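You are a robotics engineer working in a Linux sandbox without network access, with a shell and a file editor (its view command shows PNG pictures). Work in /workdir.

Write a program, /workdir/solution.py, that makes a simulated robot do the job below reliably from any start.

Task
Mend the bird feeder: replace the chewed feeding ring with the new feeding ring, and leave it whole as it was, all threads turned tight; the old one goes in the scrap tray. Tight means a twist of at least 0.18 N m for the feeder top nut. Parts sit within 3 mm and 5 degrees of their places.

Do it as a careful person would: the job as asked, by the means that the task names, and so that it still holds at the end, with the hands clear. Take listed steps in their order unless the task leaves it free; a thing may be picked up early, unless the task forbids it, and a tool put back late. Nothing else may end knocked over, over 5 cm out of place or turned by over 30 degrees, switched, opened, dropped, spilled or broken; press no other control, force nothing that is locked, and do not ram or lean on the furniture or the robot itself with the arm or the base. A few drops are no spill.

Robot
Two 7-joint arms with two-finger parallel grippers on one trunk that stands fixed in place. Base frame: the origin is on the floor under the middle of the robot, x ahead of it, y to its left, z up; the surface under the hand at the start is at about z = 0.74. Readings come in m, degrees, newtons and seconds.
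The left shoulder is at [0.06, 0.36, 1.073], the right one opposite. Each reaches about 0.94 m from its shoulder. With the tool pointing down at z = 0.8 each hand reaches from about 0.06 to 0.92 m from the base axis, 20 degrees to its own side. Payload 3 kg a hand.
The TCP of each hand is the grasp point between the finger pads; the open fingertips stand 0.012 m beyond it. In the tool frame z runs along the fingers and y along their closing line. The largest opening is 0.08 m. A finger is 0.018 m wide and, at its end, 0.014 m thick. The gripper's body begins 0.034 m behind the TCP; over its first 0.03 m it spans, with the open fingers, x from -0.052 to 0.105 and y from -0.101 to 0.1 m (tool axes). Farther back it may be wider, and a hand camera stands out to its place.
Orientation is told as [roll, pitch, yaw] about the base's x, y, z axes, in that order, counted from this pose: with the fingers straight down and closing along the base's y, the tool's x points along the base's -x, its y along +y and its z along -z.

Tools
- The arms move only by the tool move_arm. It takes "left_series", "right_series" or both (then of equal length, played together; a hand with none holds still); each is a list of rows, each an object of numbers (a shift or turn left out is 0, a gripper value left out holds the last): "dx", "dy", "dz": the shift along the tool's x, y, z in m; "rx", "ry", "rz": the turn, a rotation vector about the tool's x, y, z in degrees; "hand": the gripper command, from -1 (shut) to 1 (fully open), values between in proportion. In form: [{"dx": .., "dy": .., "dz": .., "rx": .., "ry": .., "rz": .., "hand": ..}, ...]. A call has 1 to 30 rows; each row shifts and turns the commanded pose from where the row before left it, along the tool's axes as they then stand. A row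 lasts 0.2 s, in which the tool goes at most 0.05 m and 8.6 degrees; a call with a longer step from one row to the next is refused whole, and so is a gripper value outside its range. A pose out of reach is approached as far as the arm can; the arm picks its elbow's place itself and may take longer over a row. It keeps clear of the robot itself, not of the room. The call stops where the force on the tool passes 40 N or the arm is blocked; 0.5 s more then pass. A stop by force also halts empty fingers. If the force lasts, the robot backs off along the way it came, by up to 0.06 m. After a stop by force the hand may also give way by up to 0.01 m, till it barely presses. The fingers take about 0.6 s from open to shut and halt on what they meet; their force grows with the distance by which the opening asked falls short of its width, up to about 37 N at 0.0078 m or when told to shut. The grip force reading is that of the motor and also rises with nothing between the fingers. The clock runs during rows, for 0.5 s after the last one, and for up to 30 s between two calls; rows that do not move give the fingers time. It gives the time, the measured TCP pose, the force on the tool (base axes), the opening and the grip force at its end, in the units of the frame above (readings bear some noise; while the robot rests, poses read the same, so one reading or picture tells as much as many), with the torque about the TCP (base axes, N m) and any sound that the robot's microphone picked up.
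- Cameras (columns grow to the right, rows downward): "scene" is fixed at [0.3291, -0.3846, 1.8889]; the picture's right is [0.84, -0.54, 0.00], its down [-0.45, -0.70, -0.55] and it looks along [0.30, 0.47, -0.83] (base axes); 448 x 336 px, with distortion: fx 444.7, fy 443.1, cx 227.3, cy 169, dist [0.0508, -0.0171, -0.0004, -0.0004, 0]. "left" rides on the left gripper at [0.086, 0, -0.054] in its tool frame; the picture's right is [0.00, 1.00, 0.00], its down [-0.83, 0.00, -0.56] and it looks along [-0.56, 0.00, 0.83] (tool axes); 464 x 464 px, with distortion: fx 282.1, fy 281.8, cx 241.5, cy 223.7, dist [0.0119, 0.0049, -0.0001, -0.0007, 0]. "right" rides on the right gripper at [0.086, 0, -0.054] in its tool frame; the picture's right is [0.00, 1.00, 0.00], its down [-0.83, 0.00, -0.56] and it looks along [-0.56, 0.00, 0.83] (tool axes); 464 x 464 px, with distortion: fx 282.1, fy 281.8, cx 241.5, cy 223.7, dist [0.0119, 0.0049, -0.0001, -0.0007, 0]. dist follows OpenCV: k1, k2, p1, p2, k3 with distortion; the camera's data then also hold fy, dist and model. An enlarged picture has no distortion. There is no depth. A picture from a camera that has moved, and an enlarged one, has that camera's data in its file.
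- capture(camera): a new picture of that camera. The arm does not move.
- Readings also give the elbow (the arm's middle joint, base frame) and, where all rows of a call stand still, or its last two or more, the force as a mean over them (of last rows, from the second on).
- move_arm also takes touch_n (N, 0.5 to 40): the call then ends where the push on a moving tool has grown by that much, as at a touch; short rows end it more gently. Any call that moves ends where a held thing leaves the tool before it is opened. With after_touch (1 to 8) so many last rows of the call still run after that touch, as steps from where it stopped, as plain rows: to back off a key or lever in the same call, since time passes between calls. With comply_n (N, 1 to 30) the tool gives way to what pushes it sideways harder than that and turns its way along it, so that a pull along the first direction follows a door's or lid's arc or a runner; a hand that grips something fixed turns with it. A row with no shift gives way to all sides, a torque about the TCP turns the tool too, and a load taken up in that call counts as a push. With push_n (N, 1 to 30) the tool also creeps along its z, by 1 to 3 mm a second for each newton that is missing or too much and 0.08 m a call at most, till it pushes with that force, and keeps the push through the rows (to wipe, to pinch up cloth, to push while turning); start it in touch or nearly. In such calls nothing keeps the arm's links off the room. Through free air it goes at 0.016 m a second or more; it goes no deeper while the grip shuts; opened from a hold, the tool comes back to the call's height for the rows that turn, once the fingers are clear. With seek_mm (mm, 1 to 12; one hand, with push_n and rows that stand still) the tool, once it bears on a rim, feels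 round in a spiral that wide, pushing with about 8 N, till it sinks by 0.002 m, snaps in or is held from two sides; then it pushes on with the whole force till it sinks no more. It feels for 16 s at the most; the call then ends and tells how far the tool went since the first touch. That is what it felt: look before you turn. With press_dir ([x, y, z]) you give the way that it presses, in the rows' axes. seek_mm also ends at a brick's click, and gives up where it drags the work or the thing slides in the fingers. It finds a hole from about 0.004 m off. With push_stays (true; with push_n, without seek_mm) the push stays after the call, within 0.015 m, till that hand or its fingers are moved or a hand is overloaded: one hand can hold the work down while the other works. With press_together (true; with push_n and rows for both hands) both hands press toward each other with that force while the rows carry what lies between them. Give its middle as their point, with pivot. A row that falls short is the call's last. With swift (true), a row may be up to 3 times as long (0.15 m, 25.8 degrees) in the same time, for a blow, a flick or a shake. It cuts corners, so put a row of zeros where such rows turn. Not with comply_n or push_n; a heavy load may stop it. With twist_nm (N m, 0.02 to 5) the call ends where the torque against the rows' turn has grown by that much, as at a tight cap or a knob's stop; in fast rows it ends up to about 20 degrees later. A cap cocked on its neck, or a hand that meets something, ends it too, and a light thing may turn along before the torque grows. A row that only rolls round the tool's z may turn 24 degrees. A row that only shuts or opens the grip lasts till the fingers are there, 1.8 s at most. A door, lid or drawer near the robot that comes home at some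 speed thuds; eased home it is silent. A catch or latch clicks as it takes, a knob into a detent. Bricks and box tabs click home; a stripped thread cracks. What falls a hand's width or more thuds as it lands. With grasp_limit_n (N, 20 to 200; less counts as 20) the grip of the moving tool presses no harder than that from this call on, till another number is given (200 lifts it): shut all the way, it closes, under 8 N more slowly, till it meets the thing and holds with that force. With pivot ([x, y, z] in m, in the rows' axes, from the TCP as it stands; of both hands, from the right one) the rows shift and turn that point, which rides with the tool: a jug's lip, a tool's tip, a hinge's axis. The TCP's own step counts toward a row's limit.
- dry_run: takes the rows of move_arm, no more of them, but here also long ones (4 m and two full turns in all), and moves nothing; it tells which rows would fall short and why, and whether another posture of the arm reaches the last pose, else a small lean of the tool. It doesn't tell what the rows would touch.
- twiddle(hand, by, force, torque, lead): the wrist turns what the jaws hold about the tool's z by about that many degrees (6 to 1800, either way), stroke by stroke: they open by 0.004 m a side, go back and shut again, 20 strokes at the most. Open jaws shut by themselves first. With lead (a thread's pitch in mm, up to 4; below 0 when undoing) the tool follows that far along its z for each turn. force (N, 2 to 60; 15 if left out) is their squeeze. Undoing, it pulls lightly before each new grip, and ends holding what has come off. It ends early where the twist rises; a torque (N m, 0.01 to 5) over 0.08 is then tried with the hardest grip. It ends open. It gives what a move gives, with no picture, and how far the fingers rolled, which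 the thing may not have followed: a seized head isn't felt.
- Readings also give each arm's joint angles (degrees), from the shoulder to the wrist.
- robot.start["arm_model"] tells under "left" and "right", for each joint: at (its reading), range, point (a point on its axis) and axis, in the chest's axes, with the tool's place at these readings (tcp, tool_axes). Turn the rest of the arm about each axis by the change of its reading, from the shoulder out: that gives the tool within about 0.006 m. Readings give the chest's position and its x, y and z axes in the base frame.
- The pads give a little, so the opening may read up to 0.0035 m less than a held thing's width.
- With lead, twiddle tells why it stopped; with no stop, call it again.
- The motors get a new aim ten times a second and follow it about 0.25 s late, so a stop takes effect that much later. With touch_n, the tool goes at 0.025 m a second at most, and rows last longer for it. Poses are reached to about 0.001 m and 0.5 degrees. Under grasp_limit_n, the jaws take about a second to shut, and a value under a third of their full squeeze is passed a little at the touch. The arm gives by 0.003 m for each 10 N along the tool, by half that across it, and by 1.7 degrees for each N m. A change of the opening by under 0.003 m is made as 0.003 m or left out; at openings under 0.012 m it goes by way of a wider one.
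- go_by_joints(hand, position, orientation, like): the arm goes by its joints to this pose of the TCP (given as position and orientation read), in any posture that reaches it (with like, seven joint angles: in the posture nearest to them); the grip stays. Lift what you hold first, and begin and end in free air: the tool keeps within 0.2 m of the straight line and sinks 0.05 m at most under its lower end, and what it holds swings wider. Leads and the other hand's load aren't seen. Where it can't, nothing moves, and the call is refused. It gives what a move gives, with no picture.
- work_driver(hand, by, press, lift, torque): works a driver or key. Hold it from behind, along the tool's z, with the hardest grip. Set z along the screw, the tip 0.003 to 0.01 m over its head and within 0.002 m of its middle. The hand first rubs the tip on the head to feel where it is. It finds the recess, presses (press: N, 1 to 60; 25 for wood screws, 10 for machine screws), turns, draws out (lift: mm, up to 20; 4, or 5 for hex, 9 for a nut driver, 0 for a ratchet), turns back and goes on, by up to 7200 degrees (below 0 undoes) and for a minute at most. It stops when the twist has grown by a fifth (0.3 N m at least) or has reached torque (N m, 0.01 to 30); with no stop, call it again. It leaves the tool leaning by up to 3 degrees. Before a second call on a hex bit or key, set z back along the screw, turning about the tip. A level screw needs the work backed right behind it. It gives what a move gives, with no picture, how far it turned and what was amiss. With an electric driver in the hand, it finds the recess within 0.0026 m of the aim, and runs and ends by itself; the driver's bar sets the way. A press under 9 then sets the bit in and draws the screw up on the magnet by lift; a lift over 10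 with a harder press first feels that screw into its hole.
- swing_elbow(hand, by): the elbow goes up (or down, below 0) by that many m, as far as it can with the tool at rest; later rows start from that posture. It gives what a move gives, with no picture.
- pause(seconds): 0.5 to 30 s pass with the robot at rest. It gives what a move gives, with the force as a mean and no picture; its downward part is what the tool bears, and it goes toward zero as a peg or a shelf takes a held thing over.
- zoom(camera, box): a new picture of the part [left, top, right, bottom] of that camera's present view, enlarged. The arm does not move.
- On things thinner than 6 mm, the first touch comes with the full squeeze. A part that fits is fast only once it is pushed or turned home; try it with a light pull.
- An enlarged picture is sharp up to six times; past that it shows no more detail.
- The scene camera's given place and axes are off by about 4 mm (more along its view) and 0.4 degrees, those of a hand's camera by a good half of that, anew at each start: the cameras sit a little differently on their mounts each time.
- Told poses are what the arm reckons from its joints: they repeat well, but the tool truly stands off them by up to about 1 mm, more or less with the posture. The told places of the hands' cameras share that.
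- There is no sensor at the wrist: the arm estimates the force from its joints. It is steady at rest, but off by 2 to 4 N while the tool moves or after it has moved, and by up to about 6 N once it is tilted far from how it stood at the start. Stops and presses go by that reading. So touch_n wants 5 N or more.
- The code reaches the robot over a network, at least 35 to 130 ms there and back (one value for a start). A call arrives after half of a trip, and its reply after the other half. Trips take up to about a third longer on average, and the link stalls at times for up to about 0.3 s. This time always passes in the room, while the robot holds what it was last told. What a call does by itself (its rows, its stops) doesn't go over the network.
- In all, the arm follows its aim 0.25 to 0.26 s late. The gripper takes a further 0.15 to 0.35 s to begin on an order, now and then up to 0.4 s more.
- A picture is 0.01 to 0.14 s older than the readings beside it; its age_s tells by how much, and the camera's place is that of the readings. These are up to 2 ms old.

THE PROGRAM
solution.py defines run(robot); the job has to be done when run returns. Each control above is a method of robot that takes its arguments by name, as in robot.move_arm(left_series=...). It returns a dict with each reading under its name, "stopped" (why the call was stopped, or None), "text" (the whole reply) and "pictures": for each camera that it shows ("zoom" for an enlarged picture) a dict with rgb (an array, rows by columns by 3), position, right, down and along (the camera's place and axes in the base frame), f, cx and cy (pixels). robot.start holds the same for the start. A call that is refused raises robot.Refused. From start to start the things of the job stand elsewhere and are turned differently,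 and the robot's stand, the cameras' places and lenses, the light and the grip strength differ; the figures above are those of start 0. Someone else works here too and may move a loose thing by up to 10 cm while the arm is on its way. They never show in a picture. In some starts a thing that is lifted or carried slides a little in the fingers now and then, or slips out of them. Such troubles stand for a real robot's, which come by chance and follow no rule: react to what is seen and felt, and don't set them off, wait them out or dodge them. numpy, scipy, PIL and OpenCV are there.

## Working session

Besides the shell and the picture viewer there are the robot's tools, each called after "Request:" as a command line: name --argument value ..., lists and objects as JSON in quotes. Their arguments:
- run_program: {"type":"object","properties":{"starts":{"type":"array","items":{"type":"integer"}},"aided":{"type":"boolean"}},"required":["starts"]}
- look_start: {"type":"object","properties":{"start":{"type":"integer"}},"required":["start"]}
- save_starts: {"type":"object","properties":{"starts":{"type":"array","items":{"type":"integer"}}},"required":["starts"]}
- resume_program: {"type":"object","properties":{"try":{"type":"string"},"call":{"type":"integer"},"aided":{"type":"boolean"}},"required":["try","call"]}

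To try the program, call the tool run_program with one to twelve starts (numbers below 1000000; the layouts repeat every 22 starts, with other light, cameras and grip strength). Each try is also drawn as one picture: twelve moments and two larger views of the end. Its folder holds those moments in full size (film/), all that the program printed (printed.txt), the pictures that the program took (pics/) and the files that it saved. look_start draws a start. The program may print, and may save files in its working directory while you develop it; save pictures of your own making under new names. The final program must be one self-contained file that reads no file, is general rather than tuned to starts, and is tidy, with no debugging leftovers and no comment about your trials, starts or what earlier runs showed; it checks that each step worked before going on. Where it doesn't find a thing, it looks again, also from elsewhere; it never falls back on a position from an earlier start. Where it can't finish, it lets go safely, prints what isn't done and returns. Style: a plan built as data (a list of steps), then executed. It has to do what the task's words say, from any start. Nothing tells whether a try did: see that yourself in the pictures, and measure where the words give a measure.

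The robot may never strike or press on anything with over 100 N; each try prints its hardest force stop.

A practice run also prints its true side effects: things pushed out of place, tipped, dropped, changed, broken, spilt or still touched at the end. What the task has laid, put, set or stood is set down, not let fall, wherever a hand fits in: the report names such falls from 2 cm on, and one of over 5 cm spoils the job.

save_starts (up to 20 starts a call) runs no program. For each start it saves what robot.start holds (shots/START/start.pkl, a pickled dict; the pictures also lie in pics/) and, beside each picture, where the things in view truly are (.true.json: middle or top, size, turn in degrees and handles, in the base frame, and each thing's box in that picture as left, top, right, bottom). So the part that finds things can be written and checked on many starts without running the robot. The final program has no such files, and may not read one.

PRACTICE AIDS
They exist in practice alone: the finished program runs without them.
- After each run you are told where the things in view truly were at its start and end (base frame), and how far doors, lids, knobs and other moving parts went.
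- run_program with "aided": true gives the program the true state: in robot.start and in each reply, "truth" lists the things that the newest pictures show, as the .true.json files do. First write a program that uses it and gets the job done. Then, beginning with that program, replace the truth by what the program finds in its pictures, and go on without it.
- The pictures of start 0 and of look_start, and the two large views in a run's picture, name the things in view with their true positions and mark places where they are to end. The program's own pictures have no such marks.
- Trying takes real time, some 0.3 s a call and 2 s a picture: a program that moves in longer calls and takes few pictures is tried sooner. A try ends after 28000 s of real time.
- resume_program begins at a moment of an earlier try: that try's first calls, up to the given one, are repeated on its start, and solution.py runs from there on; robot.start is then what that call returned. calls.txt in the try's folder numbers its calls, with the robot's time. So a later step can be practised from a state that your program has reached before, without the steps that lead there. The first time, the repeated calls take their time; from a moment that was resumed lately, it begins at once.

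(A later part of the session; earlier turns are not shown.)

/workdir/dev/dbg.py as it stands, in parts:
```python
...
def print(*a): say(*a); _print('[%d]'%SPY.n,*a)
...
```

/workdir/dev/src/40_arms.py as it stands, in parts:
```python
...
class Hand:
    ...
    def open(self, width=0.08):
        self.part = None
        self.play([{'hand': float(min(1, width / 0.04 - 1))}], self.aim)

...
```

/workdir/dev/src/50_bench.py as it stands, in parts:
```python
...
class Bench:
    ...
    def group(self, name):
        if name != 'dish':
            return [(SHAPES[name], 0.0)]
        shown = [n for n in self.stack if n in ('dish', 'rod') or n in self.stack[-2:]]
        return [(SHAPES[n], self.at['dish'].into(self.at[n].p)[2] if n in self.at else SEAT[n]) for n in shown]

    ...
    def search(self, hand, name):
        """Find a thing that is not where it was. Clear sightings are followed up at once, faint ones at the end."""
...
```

```bash
cd /workdir/dev; for r in 024_start9 024_start14 024_start4 034_start26 034_start31 034_start36; do echo "=== $r"; sed -n '/get the new ring ready/,/take the tube off/p' ../runs/$r/log.txt | cut -c1-200 | sed 's/  */ /g' | head -18; grep "found new ring" ../runs/$r/log.txt | cut -c1-200; done
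```

```text
=== 024_start9
[126 210s] STEP get the new ring ready cpu 16
[134 225s] exam new ring left cam [ 2.2 1.2 -4.6] [0.6678 0.29 0.7522] axis [-0.0983 0.3916 0.9149] lean 23.8 [('3', [0.23, 0.25, 0.37, 0.5]), ('24', [0.6, 0.86, 0.9, 0.95]), ('172', [0.25, 0.41,
[134 225s] way new ring left tilt 0 yaw -75 lean 24 lands 0
[137 238s] seen new ring [0.6677 0.2904 0.7524] lean 23.8 0.82/0.68 err [-0.2 0.4 0.8] tilt 24 yaw -129.0
[139 242s] mv l [0.664 0.3008 0.7756] yaw -75 d [-1. 0.7 -0.6] F [-0.9 1.3 -0.7] T [-0.22 -0.18 0.13] w 0.0799 {'touch_n': 9} 
[141 245s] mv l [0.6648 0.3012 0.7879] yaw -75 d [-0.2 1.1 -0.3] F [-2.1 1.1 -1.7] T [-0.23 -0.38 -0.11] w 0.0566 {'touch_n': 12} 
[142 245s] held new ring off [0.7 0.1 0.2] tilt 0.7 0.78/0.87 err [0.1 0.5 1.1] tilt 24 yaw -129.0
[142 245s] spot new ring [0.7 0.37 0.7415]
[144 249s] held new ring off [ 0.2 -0.6 -0.2] tilt 0.1 0.73/0.87 err [-0.4 -0.5 1.3] tilt 1 yaw -52.0
[145 251s] mv l [0.6993 0.3697 0.7758] yaw 0 d [-0.3 0.5 -0.5] F [-0.8 1.2 -0.7] T [-0.28 -0.3 -0.02] w 0.0566 {'touch_n': 8} 
[146 253s] mv l [0.6999 0.3697 0.7672] yaw 0 d [0.3 0.5 7.7] F [-0.2 0.6 -0.8] T [-0.07 -0.12 0. ] w 0.0566 {'touch_n': 6} stopped in row 8 (left hand): TOUCH; the commanded pose now lies on the 
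[146 253s] lowered new ring -0.8
[150 257s] seen new ring [0.7009 0.37 0.7411] lean 0.0 0.90/0.80 err [-0.1 -0. 1.1] tilt 0 yaw -51.0
[150 257s] STEP take the tube off cpu 23
[22 24s] found new ring [0.6595 0.2703 0.7404] lean 0.0 (5, np.float64(2.29)) err [ 1.5 -3.7 -7.6] tilt 20 yaw -88.0
=== 024_start14
[130 224s] Not done: take the roof off; take the collar off; get the new ring ready; take the tube off; take the chewed ring off; put the chewed ring in the scrap tray; put the new ring on; put the tu
[22 24s] found new ring [0.6433 0.4791 0.7398] lean 0.0 (4, np.float64(1.25)) err [ 6.3  6.1 -8.2] tilt 19 yaw -71.0
=== 024_start4
[133 231s] STEP get the new ring ready cpu 16
[141 248s] exam new ring left cam [ 2. -0.2 -2.1] [0.6509 0.2113 0.7567] axis [ 0.2634 -0.3013 0.9164] lean 23.6 [('24', [0.86, 0.88, 0.91, 0.91]), ('156', [0.73, 0.74, 0.74, 0.89])] err [ 0.6 -1.1 
[141 248s] way new ring left tilt 0 yaw -17 lean 24 lands 0
[143 259s] seen new ring [0.6511 0.2115 0.7562] lean 23.5 0.85/0.89 err [ 0.9 -0.9 0.7] tilt 23 yaw -55.0
[145 263s] mv l [0.6582 0.2032 0.7805] yaw -20 d [ 0.2 -0.5 0.5] F [ 2.8 -0.1 -1.3] T [-0.01 0.46 0.27] w 0.0798 {'touch_n': 9} 
[147 266s] mv l [0.6579 0.2051 0.7897] yaw -20 d [-0.1 1.4 -2.3] F [ 3.9 0. -9. ] T [ 0.1 0.51 -0.43] w 0.055 {'touch_n': 12} 
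[148 266s] held new ring off [ 1.1 -0.1 -0.3] tilt 1.4 0.77/0.87 0.77/0.87 err [ 1. -0.4 0.7] tilt 23 yaw -51.0
[148 266s] spot new ring [0.62 0.47 0.741]
[149 268s] mv l [0.6573 0.2036 0.9296] yaw -19 d [ 38.8 -266.1 131.6] F [ 3.3 -3.4 1.2] T [0.21 0.45 0.07] w 0.0016 stopped in row 5 (left hand): the held thing left the tool; 
[149 268s] Trouble: the new ring slipped out of the fingers.
[152 271s] sighted new ring ('0.55', array([0.6796, 0.1932, 0.7523]), 'lean 22', 'err [ 7.2 -6.5 -2.1] tilt 36 yaw -52.0')
[160 288s] exam new ring left cam [ 2. -0.2 -2.1] [0.6686 0.202 0.7571] axis [ 0.3147 -0.5062 0.8029] lean 36.6 [('37', [0.86, 0.88, 0.89, 0.89]), ('177', [0.2, 0.25, 0.29, 0.43]), ('143', [0.68, 0
[169 313s] exam new ring left cam [ 2. -0.2 -2.1] [0.6687 0.2018 0.7568] axis [ 0.3139 -0.506 0.8034] lean 36.5 [('37', [0.82, 0.88, 0.88, 0.92]), ('140', [0.62, 0.7, 0.71, 0.74])] err [ 0.4 -0.3 
[169 313s] Trouble: no hand can get at the new ring.
[178 338s] exam new ring left cam [ 2. -0.2 -2.1] [0.6687 0.2018 0.7567] axis [ 0.3129 -0.5056 0.804 ] lean 36.5 [('36', [0.86, 0.86, 0.88, 0.93]), ('140', [0.63, 0.69, 0.71, 0.8])] err [ 0.4 -0.3 
[178 338s] Trouble: no hand can get at the new ring.
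[187 363s] exam new ring left cam [ 2. -0.2 -2.1] [0.6687 0.2017 0.7564] axis [ 0.31 -0.5059 0.805 ] lean 36.4 [('36', [0.79, 0.86, 0.88, 0.92]), ('141', [0.64, 0.67, 0.72, 0.77])] err [ 0.3 -0.4 
[187 363s] Trouble: no hand can get at the new ring.
[22 26s] found new ring [0.6507 0.2145 0.7407] lean 0.0 (3, np.float64(0.9)) err [  5.7  -7.5 -12.3] tilt 22 yaw -118.0
=== 034_start26
[127 221s] STEP get the new ring ready cpu 27
[144 244s] exam new ring left cam [ 2.5 -0.5 0.5] [0.6493 0.2109 0.7559] axis [ 0.2488 -0.2784 0.9277] lean 21.9 [('22', [0.82, 0.89, 0.92, 0.92]), ('158', [0.61, 0.74, 0.79, 0.86])] err [-0.2 -0.1 
[144 244s] way -45.2324994136344 0.8
[146 256s] seen new ring [0.6496 0.2106 0.7554] lean 21.7 0.89/0.86 err [ 0.1 -0.4 -0.9] tilt 22 yaw -55.0
[148 260s] mv l [0.656 0.2039 0.7795] yaw -46 d [-0.2 0.6 0.2] F [ 0.8 -1.3 0.6] T [ 0.18 0.02 -0.06] w 0.0798 {'touch_n': 9} 
[150 262s] REL gripped ring c [0.654, 0.206, 0.773] r 86.5 brg-yaw 100 tilt 22 dyaw 113.0 | dish [0.621, 0.286, 0.821] 0 -168.0 | F [ 1.2 -1.4 0.9] T [ 0.18 0.04 -0.06] w 0.056
[152 264s] REL pulled ring c [0.653, 0.207, 0.779] r 88.8 brg-yaw 101 tilt 22 dyaw 113.0 | dish [0.619, 0.289, 0.824] 2 -168.0 | F [ -1.1 1. -10.8] T [ 0.15 0.21 -0.08] w 0.056
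[154 265s] REL twist 15 ring c [0.657, 0.205, 0.781] r 91.2 brg-yaw 102 tilt 21 dyaw 117.0 | dish [0.601, 0.277, 0.825] 3 -154.0 | F [ 2.4 -0.1 -7.3] T [ 0.05 0.02 -0.45] w 0.0557
[156 267s] REL twist -15 ring c [0.656, 0.198, 0.778] r 89.2 brg-yaw 101 tilt 20 dyaw 118.0 | dish [0.621, 0.28, 0.824] 2 -168.0 | F [ 0.4 0.4 -8.1] T [ 0.02 0.6 -0.17] w 0.0561
[158 269s] REL twist 30 ring c [0.663, 0.205, 0.777] r 89.4 brg-yaw 101 tilt 18 dyaw 119.0 | dish [0.587, 0.252, 0.823] 2 -133.0 | F [ 1.7 -0.5 -7. ] T [-0.11 0.32 -0.47] w 0.0547
[160 272s] REL twist -30 ring c [0.653, 0.197, 0.777] r 87.3 brg-yaw -259 tilt 19 dyaw -247.0 | dish [0.646, 0.284, 0.822] 1 174.0 | F [-0.8 -2.3 -6.3] T [0.05 0.83 0.3 ] w 0.0548
[162 276s] REL twist 45 ring c [0.663, 0.208, 0.776] r 88.9 brg-yaw 100 tilt 18 dyaw 118.0 | dish [0.578, 0.234, 0.822] 1 -117.0 | F [ 1.5 0. -8.1] T [ 0. 0.14 -0.48] w 0.0548
[164 280s] REL twist -45 ring c [0.649, 0.192, 0.777] r 86.3 brg-yaw -259 tilt 19 dyaw -249.0 | dish [0.642, 0.278, 0.822] 1 174.0 | F [ 0.5 -0.3 -6.5] T [0.31 1.1 0.19] w 0.0553
[166 282s] REL twist 0 ring c [0.665, 0.194, 0.775] r 87.7 brg-yaw 101 tilt 16 dyaw 118.0 | dish [0.615, 0.266, 0.821] 0 -156.0 | F [ 1.3 -0.3 -8.1] T [ 0.16 0.32 -0.48] w 0.0534
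[167 283s] mv l [0.657 0.2024 0.7862] yaw -46 d [ 0.8 -0.9 6.9] F [-5. 0.5 9.5] T [ 0.35 0.25 -0.2 ] w 0.0534 {'touch_n': 20} 
[168 283s] REL back ring c [0.665, 0.193, 0.774] r 87.1 brg-yaw 99 tilt 16 dyaw 117.0 | dish [0.616, 0.265, 0.821] 0 -155.0 | F [-5. 0.5 9.5] T [ 0.35 0.25 -0.2 ] w 0.0534
[170 285s] REL open ring c [0.664, 0.195, 0.775] r 84.9 brg-yaw 99 tilt 17 dyaw 111.0 | dish [0.616, 0.265, 0.821] 0 -155.0 | F [ 0.7 -1.8 0.2] T [0.33 0.2 0.02] w 0.08
[170 285s] The feeder is mended and the chewed ring is in the scrap tray.
[22 24s] found new ring [0.6533 0.2157 0.7399] lean 0.0 (4, np.float64(0.94)) err [  8.3  -6.3 -13.1] tilt 22 yaw -118.0
=== 034_start31
[130 227s] STEP get the new ring ready cpu 25
[147 253s] exam new ring left cam [ 3.3 -1. -1.8] [0.5807 0.1455 0.7551] axis [-0.398 -0.1466 0.9056] lean 25.1 [('25', [0.73, 0.74, 0.78, 0.78]), ('155', [0.71, 0.73, 0.73, 0.78])] err [ 0.5 -0.1 
[147 253s] way -27.18611547472969 0.95
[149 265s] seen new ring [0.5809 0.1456 0.7548] lean 24.8 0.74/0.84 err [ 0.8 -0. 1.1] tilt 25 yaw -52.0
[151 269s] mv l [0.5702 0.141 0.7785] yaw -24 d [-0.3 -1. -0.4] F [0.1 0.1 0.4] T [-0.04 0.26 -0.1 ] w 0.0797 {'touch_n': 9} 
[153 270s] REL gripped ring c [0.574, 0.143, 0.77] r 85.1 brg-yaw 175 tilt 25 dyaw -44.0 | dish [0.657, 0.124, 0.821] 0 -8.0 | F [-0.9 0.6 -0.2] T [-0.18 0.06 -0.17] w 0.0555
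[154 272s] mv l [0.5704 0.14 0.7849] yaw -25 d [-0.1 -2. -3. ] F [-1.7 -1.6 -8.8] T [-0.45 0.45 -0.74] w 0.0564 
[155 272s] REL pulled ring c [0.571, 0.143, 0.776] r 88.8 brg-yaw 175 tilt 24 dyaw -42.0 | dish [0.658, 0.125, 0.823] 2 -7.0 | F [-1.7 -1.6 -8.8] T [-0.45 0.45 -0.74] w 0.0564
[157 274s] REL twist 15 ring c [0.57, 0.145, 0.778] r 89.5 brg-yaw -184 tilt 24 dyaw -40.0 | dish [0.659, 0.154, 0.824] 3 10.0 | F [-0.4 -3.2 -8.4] T [ 0.15 0.06 -0.28] w 0.0561
[159 276s] REL twist -15 ring c [0.571, 0.15, 0.778] r 87.0 brg-yaw 175 tilt 23 dyaw -46.0 | dish [0.654, 0.124, 0.824] 3 -12.0 | F [ 0.2 3.2 -7.1] T [0.02 0.06 0.29] w 0.0561
[161 278s] REL twist 30 ring c [0.571, 0.142, 0.779] r 89.3 brg-yaw -184 tilt 23 dyaw -41.0 | dish [0.654, 0.175, 0.824] 3 26.0 | F [ 2.9 -1.2 -7.6] T [ 0.29 0.16 -0.26] w 0.0561
[163 281s] REL twist -30 ring c [0.572, 0.153, 0.778] r 88.2 brg-yaw 174 tilt 23 dyaw -46.0 | dish [0.646, 0.105, 0.824] 2 -27.0 | F [ 2.7 -0.9 -8.4] T [-0.11 -0.04 0.38] w 0.0561
[165 284s] REL twist 45 ring c [0.572, 0.14, 0.778] r 89.6 brg-yaw -185 tilt 24 dyaw -40.0 | dish [0.645, 0.192, 0.824] 3 40.0 | F [ 1.6 -1.2 -6. ] T [ 0.1 0.13 -0.69] w 0.0561
[167 288s] REL twist -45 ring c [0.574, 0.155, 0.778] r 87.8 brg-yaw 174 tilt 23 dyaw -47.0 | dish [0.633, 0.09, 0.824] 2 -42.0 | F [ 1.7 -0.2 -6.8] T [0.05 0.03 0.25] w 0.0561
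[169 291s] REL twist 0 ring c [0.57, 0.147, 0.779] r 89.0 brg-yaw 176 tilt 24 dyaw -42.0 | dish [0.658, 0.134, 0.824] 3 -4.0 | F [-0.7 -1.8 -5.9] T [-0.05 0.24 -0.17] w 0.0561
[170 292s] mv l [0.5699 0.1432 0.7812] yaw -24 d [-0.6 1.2 2.3] F [-5. -3.3 -1.5] T [ 0.11 -0.06 -0.31] w 0.0561 {'touch_n': 20} 
[171 292s] REL back ring c [0.569, 0.147, 0.771] r 87.1 brg-yaw 175 tilt 25 dyaw -43.0 | dish [0.655, 0.133, 0.821] 0 -4.0 | F [-5. -3.3 -1.5] T [ 0.11 -0.06 -0.31] w 0.0561
[173 294s] REL open ring c [0.57, 0.147, 0.771] r 86.1 brg-yaw 175 tilt 26 dyaw -44.0 | dish [0.655, 0.133, 0.821] 0 -4.0 | F [-1.2 -0.8 1.7] T [-0.04 0.11 0.03] w 0.08
[22 26s] found new ring [0.5761 0.1352 0.7377] lean 1.3 (5, np.float64(1.3)) err [  2.9  -6.5 -15.3] tilt 25 yaw -52.0
=== 034_start36
[143 256s] STEP get the new ring ready cpu 26
[160 279s] exam new ring left cam [ 2. 2. -1.8] [0.6378 0.4658 0.7597] axis [-0.2308 0.3544 0.9062] lean 25.0 [('25', [0.84, 0.89, 0.91, 0.94]), ('160', [0.36, 0.46, 0.51, 0.7]), ('155', [0.49, 0
[160 279s] way 77.81718985634143 0.95
[162 288s] seen new ring [0.6375 0.4659 0.7594] lean 25.0 0.83/0.54 err [-0.8 0.2 0.7] tilt 25 yaw -85.0
[164 292s] mv l [0.6313 0.4747 0.7826] yaw 81 d [-0.7 0.1 -0.4] F [-0.4 1.3 0.6] T [-0.39 -0.05 0.07] w 0.0796 {'touch_n': 9} 
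[166 294s] REL gripped ring c [0.634, 0.474, 0.777] r 95.1 brg-yaw 160 tilt 28 dyaw -17.0 | dish [0.638, 0.379, 0.821] 0 -68.0 | F [-0.4 2.5 0.8] T [-0.4 -0.08 0. ] w 0.0566
[168 295s] REL pulled ring c [0.634, 0.473, 0.786] r 94.1 brg-yaw 160 tilt 28 dyaw -17.0 | dish [0.638, 0.379, 0.821] 0 -68.0 | F [ 0.7 1. -1.3] T [-0.37 -0.09 -0.09] w 0.0566
[170 297s] REL higher ring c [0.633, 0.473, 0.794] r 94.1 brg-yaw 161 tilt 28 dyaw -17.0 | dish [0.638, 0.379, 0.821] 0 -68.0 | F [ 1. 1.1 -1.7] T [-0.38 -0.06 -0.16] w 0.0566
[172 298s] REL free ring c [0.633, 0.473, 0.806] r 94.1 brg-yaw 161 tilt 28 dyaw -17.0 | dish [0.638, 0.379, 0.821] 0 -68.0 | F [ 0.1 0.7 -1.8] T [-0.33 -0.21 -0.11] w 0.0566
[173 298s] held new ring off [ 0.4 -0.1 1.6] tilt 2.1 0.65/0.63 0.65/0.63 0.63/0.64 err [-0. 0.9 -0.5] tilt 28 yaw -85.0
[173 298s] The feeder is mended and the chewed ring is in the scrap tray.
[22 26s] found new ring [0.6317 0.4729 0.74  ] lean 0.0 (3, np.float64(1.01)) err [ 3.7  1.9 -8. ] tilt 19 yaw -68.0
```

```bash
cd /workdir/runs; python - <<'E'
import re,glob
for f in sorted(glob.glob('0*_start*/log.txt')):
    n=int(re.search(r'start(\d+)',f).group(1))
    if n%22 not in (4,5,9,14): continue
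    for l in open(f):
        m=re.search(r' F \[([^\]]*)\]',l)
        if m:
            F=[float(x) for x in m.group(1).split()]
            if F[2]<-14: print(f[:12],re.sub(' +',' ',l.strip())[:190])
E
```

```text
029_start5/l [50 91s] mv l [0.5877 0.3252 0.9208] yaw 2 d [-0.1 0.8 3.4] F [ -1.3 2.7 -19.3] T [ 0.36 -0.22 0.04] w 0.0257
029_start5/l [51 91s] REL tip 20 ring c [0.585, 0.373, 0.776] r 68.2 brg-yaw 206 tilt 40 dyaw 9.0 | dish [0.59, 0.305, 0.861] 18 -112.0 | F [ -1.3 2.7 -19.3] T [ 0.36 -0.22 0.04] w 0.0257
029_start5/l [52 92s] mv l [0.5866 0.356 0.9247] yaw 2 d [ 0.1 0.1 -0. ] F [ -0.3 1.3 -18.2] T [ 0.86 -0.17 -0.16] w 0.0261
029_start5/l [53 92s] REL tip 30 ring c [0.582, 0.383, 0.774] r 56.4 brg-yaw 210 tilt 47 dyaw 9.0 | dish [0.589, 0.327, 0.869] 27 -113.0 | F [ -0.3 1.3 -18.2] T [ 0.86 -0.17 -0.16] w 0.0261
029_start5/l [54 94s] mv l [0.5867 0.3563 0.9229] yaw 2 d [0.2 0.4 1.2] F [ 0.7 0.9 -14.2] T [ 0.9 -0.04 -0.08] w 0.0261 {'touch_n': 30}
029_start5/l [55 94s] REL press 0 ring c [0.582, 0.383, 0.773] r 55.4 brg-yaw 210 tilt 47 dyaw 11.0 | dish [0.589, 0.328, 0.867] 27 -113.0 | F [ 0.7 0.9 -14.2] T [ 0.9 -0.04 -0.08] w 0.0261
029_start5/l [76 112s] mv l [0.5894 0.2672 0.8858] yaw 2 d [-0.7 -0.3 -1.3] F [ 0. 1.8 -16.3] T [-0.01 -0.13 -0.04] w 0.0257 {'touch_n': 30}
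029_start5/l [77 112s] REL back 0 ring c [0.575, 0.361, 0.767] r 94.2 brg-yaw 206 tilt 21 dyaw 10.0 | dish [0.59, 0.268, 0.823] 1 -107.0 | F [ 0. 1.8 -16.3] T [-0.01 -0.13 -0.04] w 0.0257
030_start4/l [50 90s] mv l [0.6401 0.2328 0.91 ] yaw 21 d [ 0.8 -2.2 3. ] F [ 1.1 -0.9 -17. ] T [-0.74 0.03 0.11] w 0.025
030_start4/l [51 90s] REL tip 20 ring c [0.656, 0.195, 0.774] r 63.3 brg-yaw 98 tilt 42 dyaw 78.0 | dish [0.633, 0.254, 0.849] 20 -167.0 | F [ 1.1 -0.9 -17. ] T [-0.74 0.03 0.11] w 0.025
030_start4/l [53 93s] REL tip 30 ring c [0.658, 0.185, 0.773] r 53.5 brg-yaw 97 tilt 49 dyaw 76.0 | dish [0.639, 0.235, 0.855] 27 -166.0 | F [ 2.5 -1.3 -14.5] T [-0.95 0.2 0.14] w 0.0251
030_start4/l [61 100s] mv l [0.6507 0.2079 0.9105] yaw 20 d [ 1.1 0.4 -0.1] F [ 2.5 -1.1 -17.6] T [-0.81 0.16 0.06] w 0.0251 {'touch_n': 30}
030_start4/l [62 100s] REL back 30 ring c [0.652, 0.182, 0.774] r 55.1 brg-yaw 95 tilt 50 dyaw 73.0 | dish [0.641, 0.236, 0.855] 28 -173.0 | F [ 2.5 -1.1 -17.6] T [-0.81 0.16 0.06] w 0.0251
030_start4/l [63 103s] mv l [0.6397 0.2354 0.9073] yaw 20 d [0.4 0.4 0.3] F [ 1.9 -0.2 -17.3] T [-0.62 0.08 0.14] w 0.0251 {'touch_n': 30}
030_start4/l [64 103s] REL back 20 ring c [0.648, 0.19, 0.777] r 66.9 brg-yaw 97 tilt 42 dyaw 77.0 | dish [0.632, 0.255, 0.848] 19 -173.0 | F [ 1.9 -0.2 -17.3] T [-0.62 0.08 0.14] w 0.0251
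030_start4/l [65 105s] mv l [0.6293 0.2627 0.8991] yaw 20 d [-0.2 1.2 0.8] F [ 1.4 0.4 -19.1] T [-0.24 0.17 0.11] w 0.0245 {'touch_n': 30}
030_start4/l [66 105s] REL back 10 ring c [0.648, 0.2, 0.777] r 77.2 brg-yaw 99 tilt 33 dyaw 80.0 | dish [0.626, 0.274, 0.836] 10 -172.0 | F [ 1.4 0.4 -19.1] T [-0.24 0.17 0.11] w 0.0245
030_start4/l [67 107s] mv l [0.6206 0.2876 0.8861] yaw 20 d [0.3 1.4 1.2] F [ 0. -1.2 -16.6] T [ 0.09 0.04 -0.03] w 0.0245 {'touch_n': 30}
030_start4/l [68 107s] REL back 0 ring c [0.645, 0.206, 0.777] r 86.7 brg-yaw 99 tilt 27 dyaw 85.0 | dish [0.62, 0.289, 0.822] 1 -172.0 | F [ 0. -1.2 -16.6] T [ 0.09 0.04 -0.03] w 0.0245
031_start14/ [49 85s] REL tip 10 ring c [0.638, 0.488, 0.773] r 87.1 brg-yaw 172 tilt 25 dyaw 1.0 | dish [0.643, 0.401, 0.839] 5 -79.0 | F [ -0.9 -0.7 -21.5] T [ 0.32 -0.05 0.08] w 0.0273
031_start14/ [51 87s] REL tip 20 ring c [0.638, 0.496, 0.775] r 75.1 brg-yaw 171 tilt 34 dyaw 0.0 | dish [0.642, 0.421, 0.854] 14 -78.0 | F [ -1.1 -0.4 -20.5] T [ 0.58 -0.05 -0.01] w 0.0273
031_start14/ [53 90s] REL tip 30 ring c [0.638, 0.51, 0.776] r 65.1 brg-yaw 170 tilt 41 dyaw 0.0 | dish [0.641, 0.445, 0.863] 21 -77.0 | F [ -2.1 -2.4 -20.9] T [ 0.92 -0.08 0.07] w 0.0276
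031_start14/ [54 92s] mv l [0.6385 0.4671 0.9204] yaw 4 d [ 0.8 0.6 -0.5] F [ -1.9 -2.3 -18.4] T [ 1.02 -0.12 0.24] w 0.0276 {'touch_n': 30}
031_start14/ [55 92s] REL press 0 ring c [0.638, 0.51, 0.772] r 65.0 brg-yaw 169 tilt 41 dyaw 0.0 | dish [0.64, 0.445, 0.858] 21 -77.0 | F [ -1.9 -2.3 -18.4] T [ 1.02 -0.12 0.24] w 0.0276
031_start14/ [74 109s] mv l [0.6355 0.4638 0.9097] yaw 4 d [ -2.2 -2.7 -15.2] F [ -1.5 -1.6 -21.3] T [ 0.23 -0.11 0.02] w 0.0295 {'touch_n': 30}
```

```bash
cd /workdir/dev; ls; wc -l src/*.py; cat build.sh; cat xj.py
```

```text
a.txt
b.txt
ba.py
build.sh
dbg.py
e1.py
e10.py
e11.py
e12.py
e13.py
e14.py
e2.py
e3.py
e4.py
e5.py
e6.py
e7.py
e8.py
e9.py
ed.py
geo.py
kin.py
lg.py
lib.py
m.png
m2.png
m3.png
mk.sh
mkdrop.py
mkres.py
mont.py
p.py
res.py
scenes0.png
scenes1.png
sec.json
src
src_v1
t1.py
t2.py
t3.py
t4.py
t5.py
t6.py
t7.py
t8.py
t9.py
vis.py
x1.py
x2.py
x3.py
x4.py
x5.py
xj.py
   86 src/10_head.py
  135 src/20_shapes.py
  258 src/30_vision.py
   66 src/35_table.py
  277 src/40_arms.py
   50 src/45_grips.py
  387 src/50_bench.py
  533 src/60_job.py
 1792 total
#!/bin/bash
# build.sh dev [extra.py] | final
cd /workdir/dev
if [ "$1" = final ]; then cat src/*.py | grep -v "^ *NOTE(" > ../solution.py; else shift; cat src/*.py dbg.py "$@" > ../solution.py; fi
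python -m py_compile ../solution.py
def rel(job,hand,tag,pic=False):
    v=hand.look()
    d,r=SPY.truth['bird feeder dish'],SPY.truth['new feeding ring']
    c=np.array(r['centre'])-d['centre']
    say('REL %-14s'%tag,'ring c',r['centre'],'r %.1f'%(np.hypot(*c[:2])*1000),'brg-yaw %.0f'%(np.degrees(np.arctan2(c[1],c[0]))-d['yaw']),'tilt',r['tilt'],'dyaw',r['yaw']-d['yaw'],'| dish',d['centre'],d['tilt'],d['yaw'],'| F',hand.force,'T',hand.torque,'w',hand.opening)
def grab(job,hand,grip=RING_FROM_ABOVE,flip=None):
    name='new ring'
    job.examine(hand,name)
    ring=job.at[name]; out=unit((ring.p-job.at['dish'].p)*[1,1,0]); brg=np.degrees(np.arctan2(out[1],out[0]))
    for yaw in ([brg,brg-180,brg+180] if flip is None else [brg+flip]):
        st=grip.stance(ring,yaw)
        gap=job.clearance(st.pose.out(hand_points(0.08)),[name]); say('yaw',yaw,'gap',gap,job.in_reach(hand,st,0.1))
        if gap>0.002 and job.in_reach(hand,st,0.1): break
    job.come_to(name,Approach(0,hand,grip,st))
    hand.shut(name,grip)
    return out
def about(st,point,vec):
    R=spin(np.radians(vec)); return Stance(Pose(point+R@(st.pose.p-point),R@st.pose.R),yaw_of(R@st.pose.R,st.yaw))
def hold_down(job,force=20):
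    h=job.hands[1]; dish=job.at['dish']
    to=unit((h.arm.points[0]-dish.p)*[1,1,0]); b0=np.degrees(np.arctan2(to[1],to[0]))
    h.play([{'hand':-1}],h.aim)
    for db in (0,15,-15,30):
        b=np.radians(b0+db); p=dish.p+around(0.058,0.0225,b)
        for yaw in (b0+db,b0+db+360):
            s=plain(*p,yaw,50)
            pts=s.pose.out(hand_points(0)); re=h.arm.reach(s)
            say('hold',db,yaw,re and re[0],job.clearance(pts,['dish']),pts[:,2].min(),s.pose.axis)
            if re and re[0]>3: break
        else: continue
        break
    job.travel(h,s.shifted(UP*0.03))
    h.go(s.shifted(-UP*0.006),step=0.003,touch_n=6)
    h.play([{}]*10,h.aim,push_n=force,press_dir=(-UP@h.pose.R).tolist(),push_stays=True)
    return h
def neck(job,hand,height=0.0375):
    job.examine(hand,'new ring'); ring=job.at['new ring']; out=unit((ring.p-job.at['dish'].p)*[1,1,0]); brg=np.degrees(np.arctan2(out[1],out[0]))
    grip=Grip.standing(0,height,0,0.0255)
    yaw=(brg+90+90)%180-90
    job.come_to('roof',Approach(0,hand,grip,grip.stance(job.at['roof'],yaw))); hand.shut('roof',grip)
    return out
```

```bash
cd /workdir/dev; cat src/10_head.py src/40_arms.py
```

```text
"""Mend the bird feeder: strip it, swap the feeding ring, build it up again and tighten the nut."""
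import contextlib
import copy
import itertools
from collections import namedtuple
from operator import itemgetter

import cv2
import numpy as np
from scipy.spatial.transform import Rotation

UP = np.array([0.0, 0.0, 1.0])
CIRCLE = np.arange(12) * np.pi / 6
FINGERS_DOWN = np.diag([-1.0, 1.0, -1.0])
first = itemgetter(0)


class Trouble(Exception):
    """A step did not work out."""


class OutOfReach(Trouble):
    """An arm stayed short of where it was sent."""


# ---------------------------------------------------------------- geometry

class Pose(namedtuple('Pose', 'p R')):
    """A rigid frame: its origin and its axes (as columns)."""

    def out(self, points):
        return np.asarray(points) @ self.R.T + self.p

    def into(self, points):
        return (np.asarray(points) - self.p) @ self.R

    def carry(self, other):
        return Pose(self.out(other.p), self.R @ other.R)

    def inverse(self):
        return Pose(-self.p @ self.R, self.R.T)

    def shifted(self, by):
        return Pose(self.p + by, self.R)

    @property
    def axis(self):
        return self.R[:, 2]

    @property
    def lean(self):
        return angle(self.axis, UP)


def spin(vector):
    return Rotation.from_rotvec(vector).as_matrix()


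def upright(x, y, z):
    return Pose(np.array([x, y, z], float), np.eye(3))


def unit(v):
    return v / (np.linalg.norm(v, axis=-1, keepdims=True) + 1e-12)


def angle(a, b):
    """Between two unit vectors, in degrees."""
    return np.degrees(np.arccos(np.clip(a @ b, -1, 1)))


def around(radius, height, angles):
    return np.stack(np.broadcast_arrays(radius * np.cos(angles), radius * np.sin(angles), height), -1)


def lattice(*axes):
    return np.stack(np.meshgrid(*axes, indexing='ij'), -1).reshape(-1, len(axes))


def disc(radius, step):
    """Level offsets within a radius."""
    line = np.arange(-round(radius / step), round(radius / step) + 1) * step
    points = lattice(line, line, [0.0])
    return points[np.linalg.norm(points, axis=1) <= radius + 1e-9]


# ---------------------------------------------------------------- arms and hands

def tool_axes(yaw, tilt=0.0):
    """Fingers down, then tilted with the camera going up, then turned about the vertical (degrees)."""
    return spin(UP * np.radians(yaw)) @ spin([0, np.radians(tilt), 0]) @ FINGERS_DOWN


def yaw_of(R, near):
    return near + (np.degrees(np.arctan2(-R[0, 1], R[1, 1])) - near + 180) % 360 - 180


class Stance(namedtuple('Stance', 'pose yaw')):
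    """A pose of the tool, and its yaw counted through whole turns of the wrist."""

    def shifted(self, by):
        return Stance(self.pose.shifted(by), self.yaw)

    def turned(self, point, vector):
        """Turned about a point by a rotation vector in degrees."""
        R = spin(np.radians(vector))
        return Stance(Pose(point + R @ (self.pose.p - point), R @ self.pose.R), yaw_of(R @ self.pose.R, self.yaw))

    @property
    def standoff(self):
        """From where the open hand looks at a part and comes in to this stance."""
        return self.shifted(UP * 0.06 - self.pose.axis * [0.035, 0.035, 0])

    def toward(self, goal, share):
        """Part of the way to another stance. The wrist turns before it tilts, and rises before it turns back."""
        a, b = (spin(-UP * np.radians(s.yaw)) @ s.pose.R for s in (self, goal))
        eased = share ** 2 if b[2, 2] > a[2, 2] else 1 - (1 - share) ** 2
        yaw = self.yaw + share * (goal.yaw - self.yaw)
        R = spin(UP * np.radians(yaw)) @ a @ spin(eased * Rotation.from_matrix(a.T @ b).as_rotvec())
        return Stance(Pose(self.pose.p + share * (goal.pose.p - self.pose.p), R), yaw)


def plain(x, y, z, yaw=0.0, tilt=0.0):
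    return Stance(Pose(np.array([x, y, z], float), tool_axes(yaw, tilt)), yaw)


class Grip(namedtuple('Grip', 'tilt held width')):
    """A way to hold a part: the tool's tilt, the part's pose in the tool's axes, and the width held."""

    @staticmethod
    def standing(tilt, height, back, width):
        """With the tool's point that high over an upright part's foot, and that far behind its axis."""
        return Grip(tilt, Pose(np.array([back, 0, height]), tool_axes(0, tilt)).inverse(), width)

    def misfit(self, part, yaw):
        """The turn (a rotation vector) that the tool at that yaw needs to match the lean of the part."""
        axis = tool_axes(yaw, self.tilt) @ self.held.axis
        return unit(np.cross(axis, part.axis) + 1e-9) * angle(axis, part.axis)

    def stance(self, part, yaw):
        """The tool's stance when it holds the part at that pose."""
        R = spin(np.radians(self.misfit(part, yaw))) @ tool_axes(yaw, self.tilt)
        return Stance(Pose(part.p - R @ self.held.p, R), yaw_of(R, yaw))

    def like(self, other):
        return angle(self.held.axis, other.held.axis) < 12 and np.linalg.norm(self.held.p - other.held.p) < 0.008


def box(xs, ys, zs):
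    points = lattice(*(np.linspace(lo, hi, int((hi - lo) / 0.02) + 2) for lo, hi in (xs, ys, zs)))
    return points[np.any((points == points.min(0)) | (points == points.max(0)), axis=1)]


PALM = np.vstack([box((-0.021, 0.021), (-0.102, 0.102), (-0.107, -0.036)),
                  box((-0.052, -0.028), (-0.02, 0.02), (-0.085, -0.049)),
                  box((0.072, 0.109), (-0.013, 0.013), (-0.087, -0.053)),
                  *(around(0.048, z, CIRCLE) for z in np.arange(-0.11, -0.25, -0.03))])
WRIST = np.vstack([around(0.12, z, CIRCLE) for z in (-0.21, -0.3)])
BALL = unit(box((-0.01, 0.015), (-0.01, 0.015), (-0.01, 0.015)) - 0.0025)


def hand_points(opening):
    finger = np.vstack([box((-0.009, 0.009), (0, 0.014), (-0.008, 0.012)),
                        box((-0.011, 0.011), (0.008, 0.027), (-0.036, -0.025))]) + [0, opening / 2, 0]
    return np.vstack([PALM, finger, finger * [1, -1, 1]])


class Arm:
    """The arm's joint model, to tell what it can reach."""

    def __init__(self, start, name):
        model = start['arm_model'][name]
        chest = Pose(np.array(start['chest position']), np.array(start['chest axes']).T)
        self.zero = np.radians(model['at'])
        self.low, self.high = np.radians(model['range']).T
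        self.points, self.axes = chest.out(model['point']), unit(np.array(model['axis']) @ chest.R.T)
        self.tool = chest.carry(Pose(np.array(model['tcp']), Rotation.from_matrix(model['tool_axes']).as_matrix().T))
        self.home = Stance(self.tool, yaw_of(self.tool.R, 0))

    def forward(self, angles):
        frame, points, axes = upright(0, 0, 0), [], []
        for point, axis, R in zip(self.points, self.axes, spin(self.axes * (angles - self.zero)[:, None])):
            points.append(frame.out(point)), axes.append(frame.R @ axis)
            frame = frame.carry(Pose(point - R @ point, R))
        return frame.carry(self.tool), np.array(points), np.array(axes)

    def may_reach(self, point):
        """A quick test that a point on the table lies comfortably within the arm's range."""
        return 0.38 < np.linalg.norm((point - self.points[0])[:2]) < 0.73

    def reach(self, stance):
        """(Least room to a joint limit in degrees, points on the wrist and forearm), or None if out of reach."""
        angles, middle, half = self.zero, (self.low + self.high) / 2, (self.high - self.low) / 2
        for k in range(1, 33):
            goal = self.home.toward(stance, min(1, k / 16)).pose
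            tool, points, axes = self.forward(angles)
            error = np.r_[goal.p - tool.p, 0.3 * Rotation.from_matrix(goal.R @ tool.R.T).as_rotvec()]
            jacobian = np.vstack([np.cross(axes, tool.p - points).T, 0.3 * axes.T])
            inverse = jacobian.T @ np.linalg.inv(jacobian @ jacobian.T + 3e-4 * np.eye(6))
            ease = (np.eye(7) - inverse @ jacobian) @ (-0.3 * ((angles - middle) / half) ** 5) * (k < 26)
            angles = np.clip(angles + np.clip(inverse @ error + ease, -0.5, 0.5), self.low, self.high)
        if np.linalg.norm(error) > 0.001:
            return None
        room = np.degrees(np.minimum(angles - self.low, self.high - angles).min())
        forearm = points[4] + np.array([0, 0.25, 0.5])[:, None] * (points[3] - points[4])
        centres = np.vstack([forearm, points[4] + 0.06 * axes[5], points[4] - 0.06 * axes[5]])
        return room, (centres[:, None] + 0.065 * BALL).reshape(-1, 3)


class Hand:
    """One hand: its moves, its camera and what it holds."""

    def __init__(self, robot, name):
        self.robot, self.name, self.side = robot, name, 1 if name == 'left' else -1
        self.arm = Arm(robot.start, name)
        self.part = self.grip = self.lost = self.mount_error = None
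        self.aim = self.arm.home
        self.read(robot.start)
        self.aim = self.stance
        self.lens = robot.start['pictures'][name]
        self.mount = self.pose.inverse().carry(camera_pose(self.lens))

    def read(self, reply):
        R = Rotation.from_euler('xyz', reply[self.name + '_orientation'], degrees=True).as_matrix() @ FINGERS_DOWN
        self.pose = Pose(np.array(reply[self.name + '_position']), R)
        self.stance = Stance(self.pose, yaw_of(R, self.aim.yaw))
        self.opening = reply[self.name + '_gripper_width']
        self.force = np.array(reply[self.name + '_contact_force'])
        self.torque = np.array(reply[self.name + '_wrist_torque'])
        self.joints = np.array(reply[self.name + '_joint angles'])

    @property
    def load(self):
        """The pose of the part that the hand holds."""
        return self.pose.carry(self.grip.held)

    @property
    def wound(self):
        """Whether the shoulder has wound itself up toward the ends of its joints."""
        return np.abs(self.joints[[0, 2]]).max() > 115

    def points(self):
        """Points on the hand and on what it holds, in the tool's axes."""
        load = [self.grip.held.out(SHAPES[self.part].skin(0.015))] if self.part else []
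        return np.vstack([hand_points(self.opening), *load])

    def play(self, rows, end, **options):
        """Run rows that lead to a stance. True if a touch or a twist, as asked for, ended them early."""
        start, roll = self.stance.yaw, self.joints[6]
        reply = self.robot.move_arm(**{self.name + '_series': rows}, **options)
        stopped, self.aim = reply['stopped'] or '', end
        self.read(reply)
        if stopped:
            self.stance = Stance(self.pose, yaw_of(self.pose.R, start + self.joints[6] - roll))
        NOTE('move', self, reply, options)
        askew = np.degrees(Rotation.from_matrix(end.pose.R.T @ self.pose.R).magnitude())
        short = np.linalg.norm(end.pose.p - self.pose.p)
        if stopped or short > 0.002 or askew > 1.5:
            self.aim = self.stance
        if self.part and ('left the tool' in stopped or self.opening < 0.6 * self.grip.width):
            self.lost, self.part = (self.part, self.load), None
            raise Trouble(f'the {self.lost[0]} slipped out of the fingers')
        if stopped and not options:
            raise Trouble(f'the {self.name} arm was stopped: {stopped}')
        if not stopped and 'push_n' not in options and (short > 0.015 or askew > 10):
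            raise OutOfReach(f'the {self.name} arm does not reach')
        return bool(stopped)

    def go(self, *stances, step=0.04, turn=8.0, **options):
        """Move through stances in steps of that size (m, degrees). True if stopped by a touch or a twist."""
        way = [self.aim]
        for goal in stances:
            start, count = way[-1], 1
            while True:
                leg = [start.toward(goal, k / count) for k in range(count + 1)]
                moves = [self.row(a, b) for a, b in zip(leg, leg[1:])]
                excess = max(max(np.linalg.norm(m[:3]) / step, np.linalg.norm(m[3:]) / turn) for m in moves)
                excess = max(excess, abs(goal.yaw - start.yaw) / count / turn)
                if excess <= 1.001:
                    break
                count = max(count + 1, int(count * excess))
            way += leg[1:]
        way.append(way[-1])
        for index in range(0, len(way) - 1, 30):
            part = way[index:index + 31]
            rows = [dict(zip(('dx', 'dy', 'dz', 'rx', 'ry', 'rz'), self.row(a, b).tolist()))
                    for a, b in zip(part, part[1:])]
            if self.play(rows, part[-1], **options):
                return True
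        return False

    @staticmethod
    def row(a, b):
        move = a.pose.inverse().carry(b.pose)
        return np.r_[move.p, Rotation.from_matrix(move.R).as_rotvec(degrees=True)]

    def corrected(self, goal):
        """The stance to aim for so that the tool, which lags its aim a little, comes to the goal."""
        return Stance(Pose(goal.pose.p + self.aim.pose.p - self.pose.p,
                           self.aim.pose.R @ self.pose.R.T @ goal.pose.R), goal.yaw)

    def settle(self, goal, within):
        """Come to a stance closely, from just above, since the joints stick in very small moves."""
        self.go(goal, step=0.02)
        for _ in range(4):
            miss = goal.pose.p - self.pose.p
            askew = np.degrees(Rotation.from_matrix(goal.pose.R.T @ self.pose.R).magnitude())
            if np.linalg.norm(miss[:2]) <= within and abs(miss[2]) < 0.0015 and askew < 0.7:
                return
            aim = self.corrected(goal)
            self.go(aim.shifted(UP * 0.006), aim, step=0.003)
        if np.linalg.norm(goal.pose.p - self.pose.p) > 0.004:
            raise OutOfReach(f'the {self.name} arm does not reach')

    def unwind(self, stance):
        """Swing, high in the free, to a stance in the arm's plain posture."""
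        turns = Rotation.from_matrix(stance.pose.R @ FINGERS_DOWN).as_euler('xyz', degrees=True)
        like = [0, -30, 0, 150, 0, 60, float(np.clip(stance.yaw, -90, 90))]
        reply = self.robot.go_by_joints(hand=self.name, position=stance.pose.p.tolist(), orientation=turns.tolist(),
                                        like=like)
        self.aim = stance
        self.read(reply)
        self.aim = self.stance
        NOTE('unwound', self.name, self.joints)

    def roll_to(self, yaw, rise=0.0, turn=22.0, **options):
        """Turn about the fingers' own axis, rising along it meanwhile."""
        by = yaw - self.aim.yaw
        count = int(abs(by) / turn) + 1
        rows = [{'rz': -by / count, 'dz': -rise / count}] * count
        end = self.aim.pose.carry(Pose(-UP * rise, spin(-UP * np.radians(by))))
        return self.play(rows, Stance(end, yaw), **options)

    def feel_in(self, direction):
        """Press the part, which bears on a rim, that way and feel round for the opening."""
        self.play([{}] * 3, self.aim, push_n=7, seek_mm=3, press_dir=(direction @ self.pose.R).tolist())
        self.aim = self.stance

    def open(self, width=0.08):
        self.part = None
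        self.play([{'hand': float(min(1, width / 0.04 - 1))}], self.aim)

    def shut(self, part, grip):
        """Close the fingers gently on a part, then grip it firmly."""
        self.play([{'hand': grip.width / 0.04 - 1}, {'hand': -1}], self.aim)
        if abs(self.opening - grip.width) > 0.004:
            raise Trouble(f'the fingers did not get the {part}')
        self.part, self.grip = part, grip

    def look(self, points=None):
        """A picture of the hand's camera, enlarged on the points if there are any."""
        if points is None:
            picture = self.robot.capture(camera=self.name)['pictures'][self.name]
        else:
            size = np.array(self.lens['rgb'].shape[1::-1])
            pixels = project(self.lens, self.pose.carry(self.mount).into(points))
            half = np.clip(np.ptp(pixels, axis=0).max() / 2 + 10, size.min() / 12, size.min() / 2)
            centre = np.clip((pixels.min(0) + pixels.max(0)) / 2, half, size - half)
            frame = [int(v) for v in (*(centre - half), *(centre + half))]
            picture = self.robot.zoom(camera=self.name, box=frame)['pictures']['zoom']
        return View(picture, self.mount_error, self.pose, self.opening)
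```

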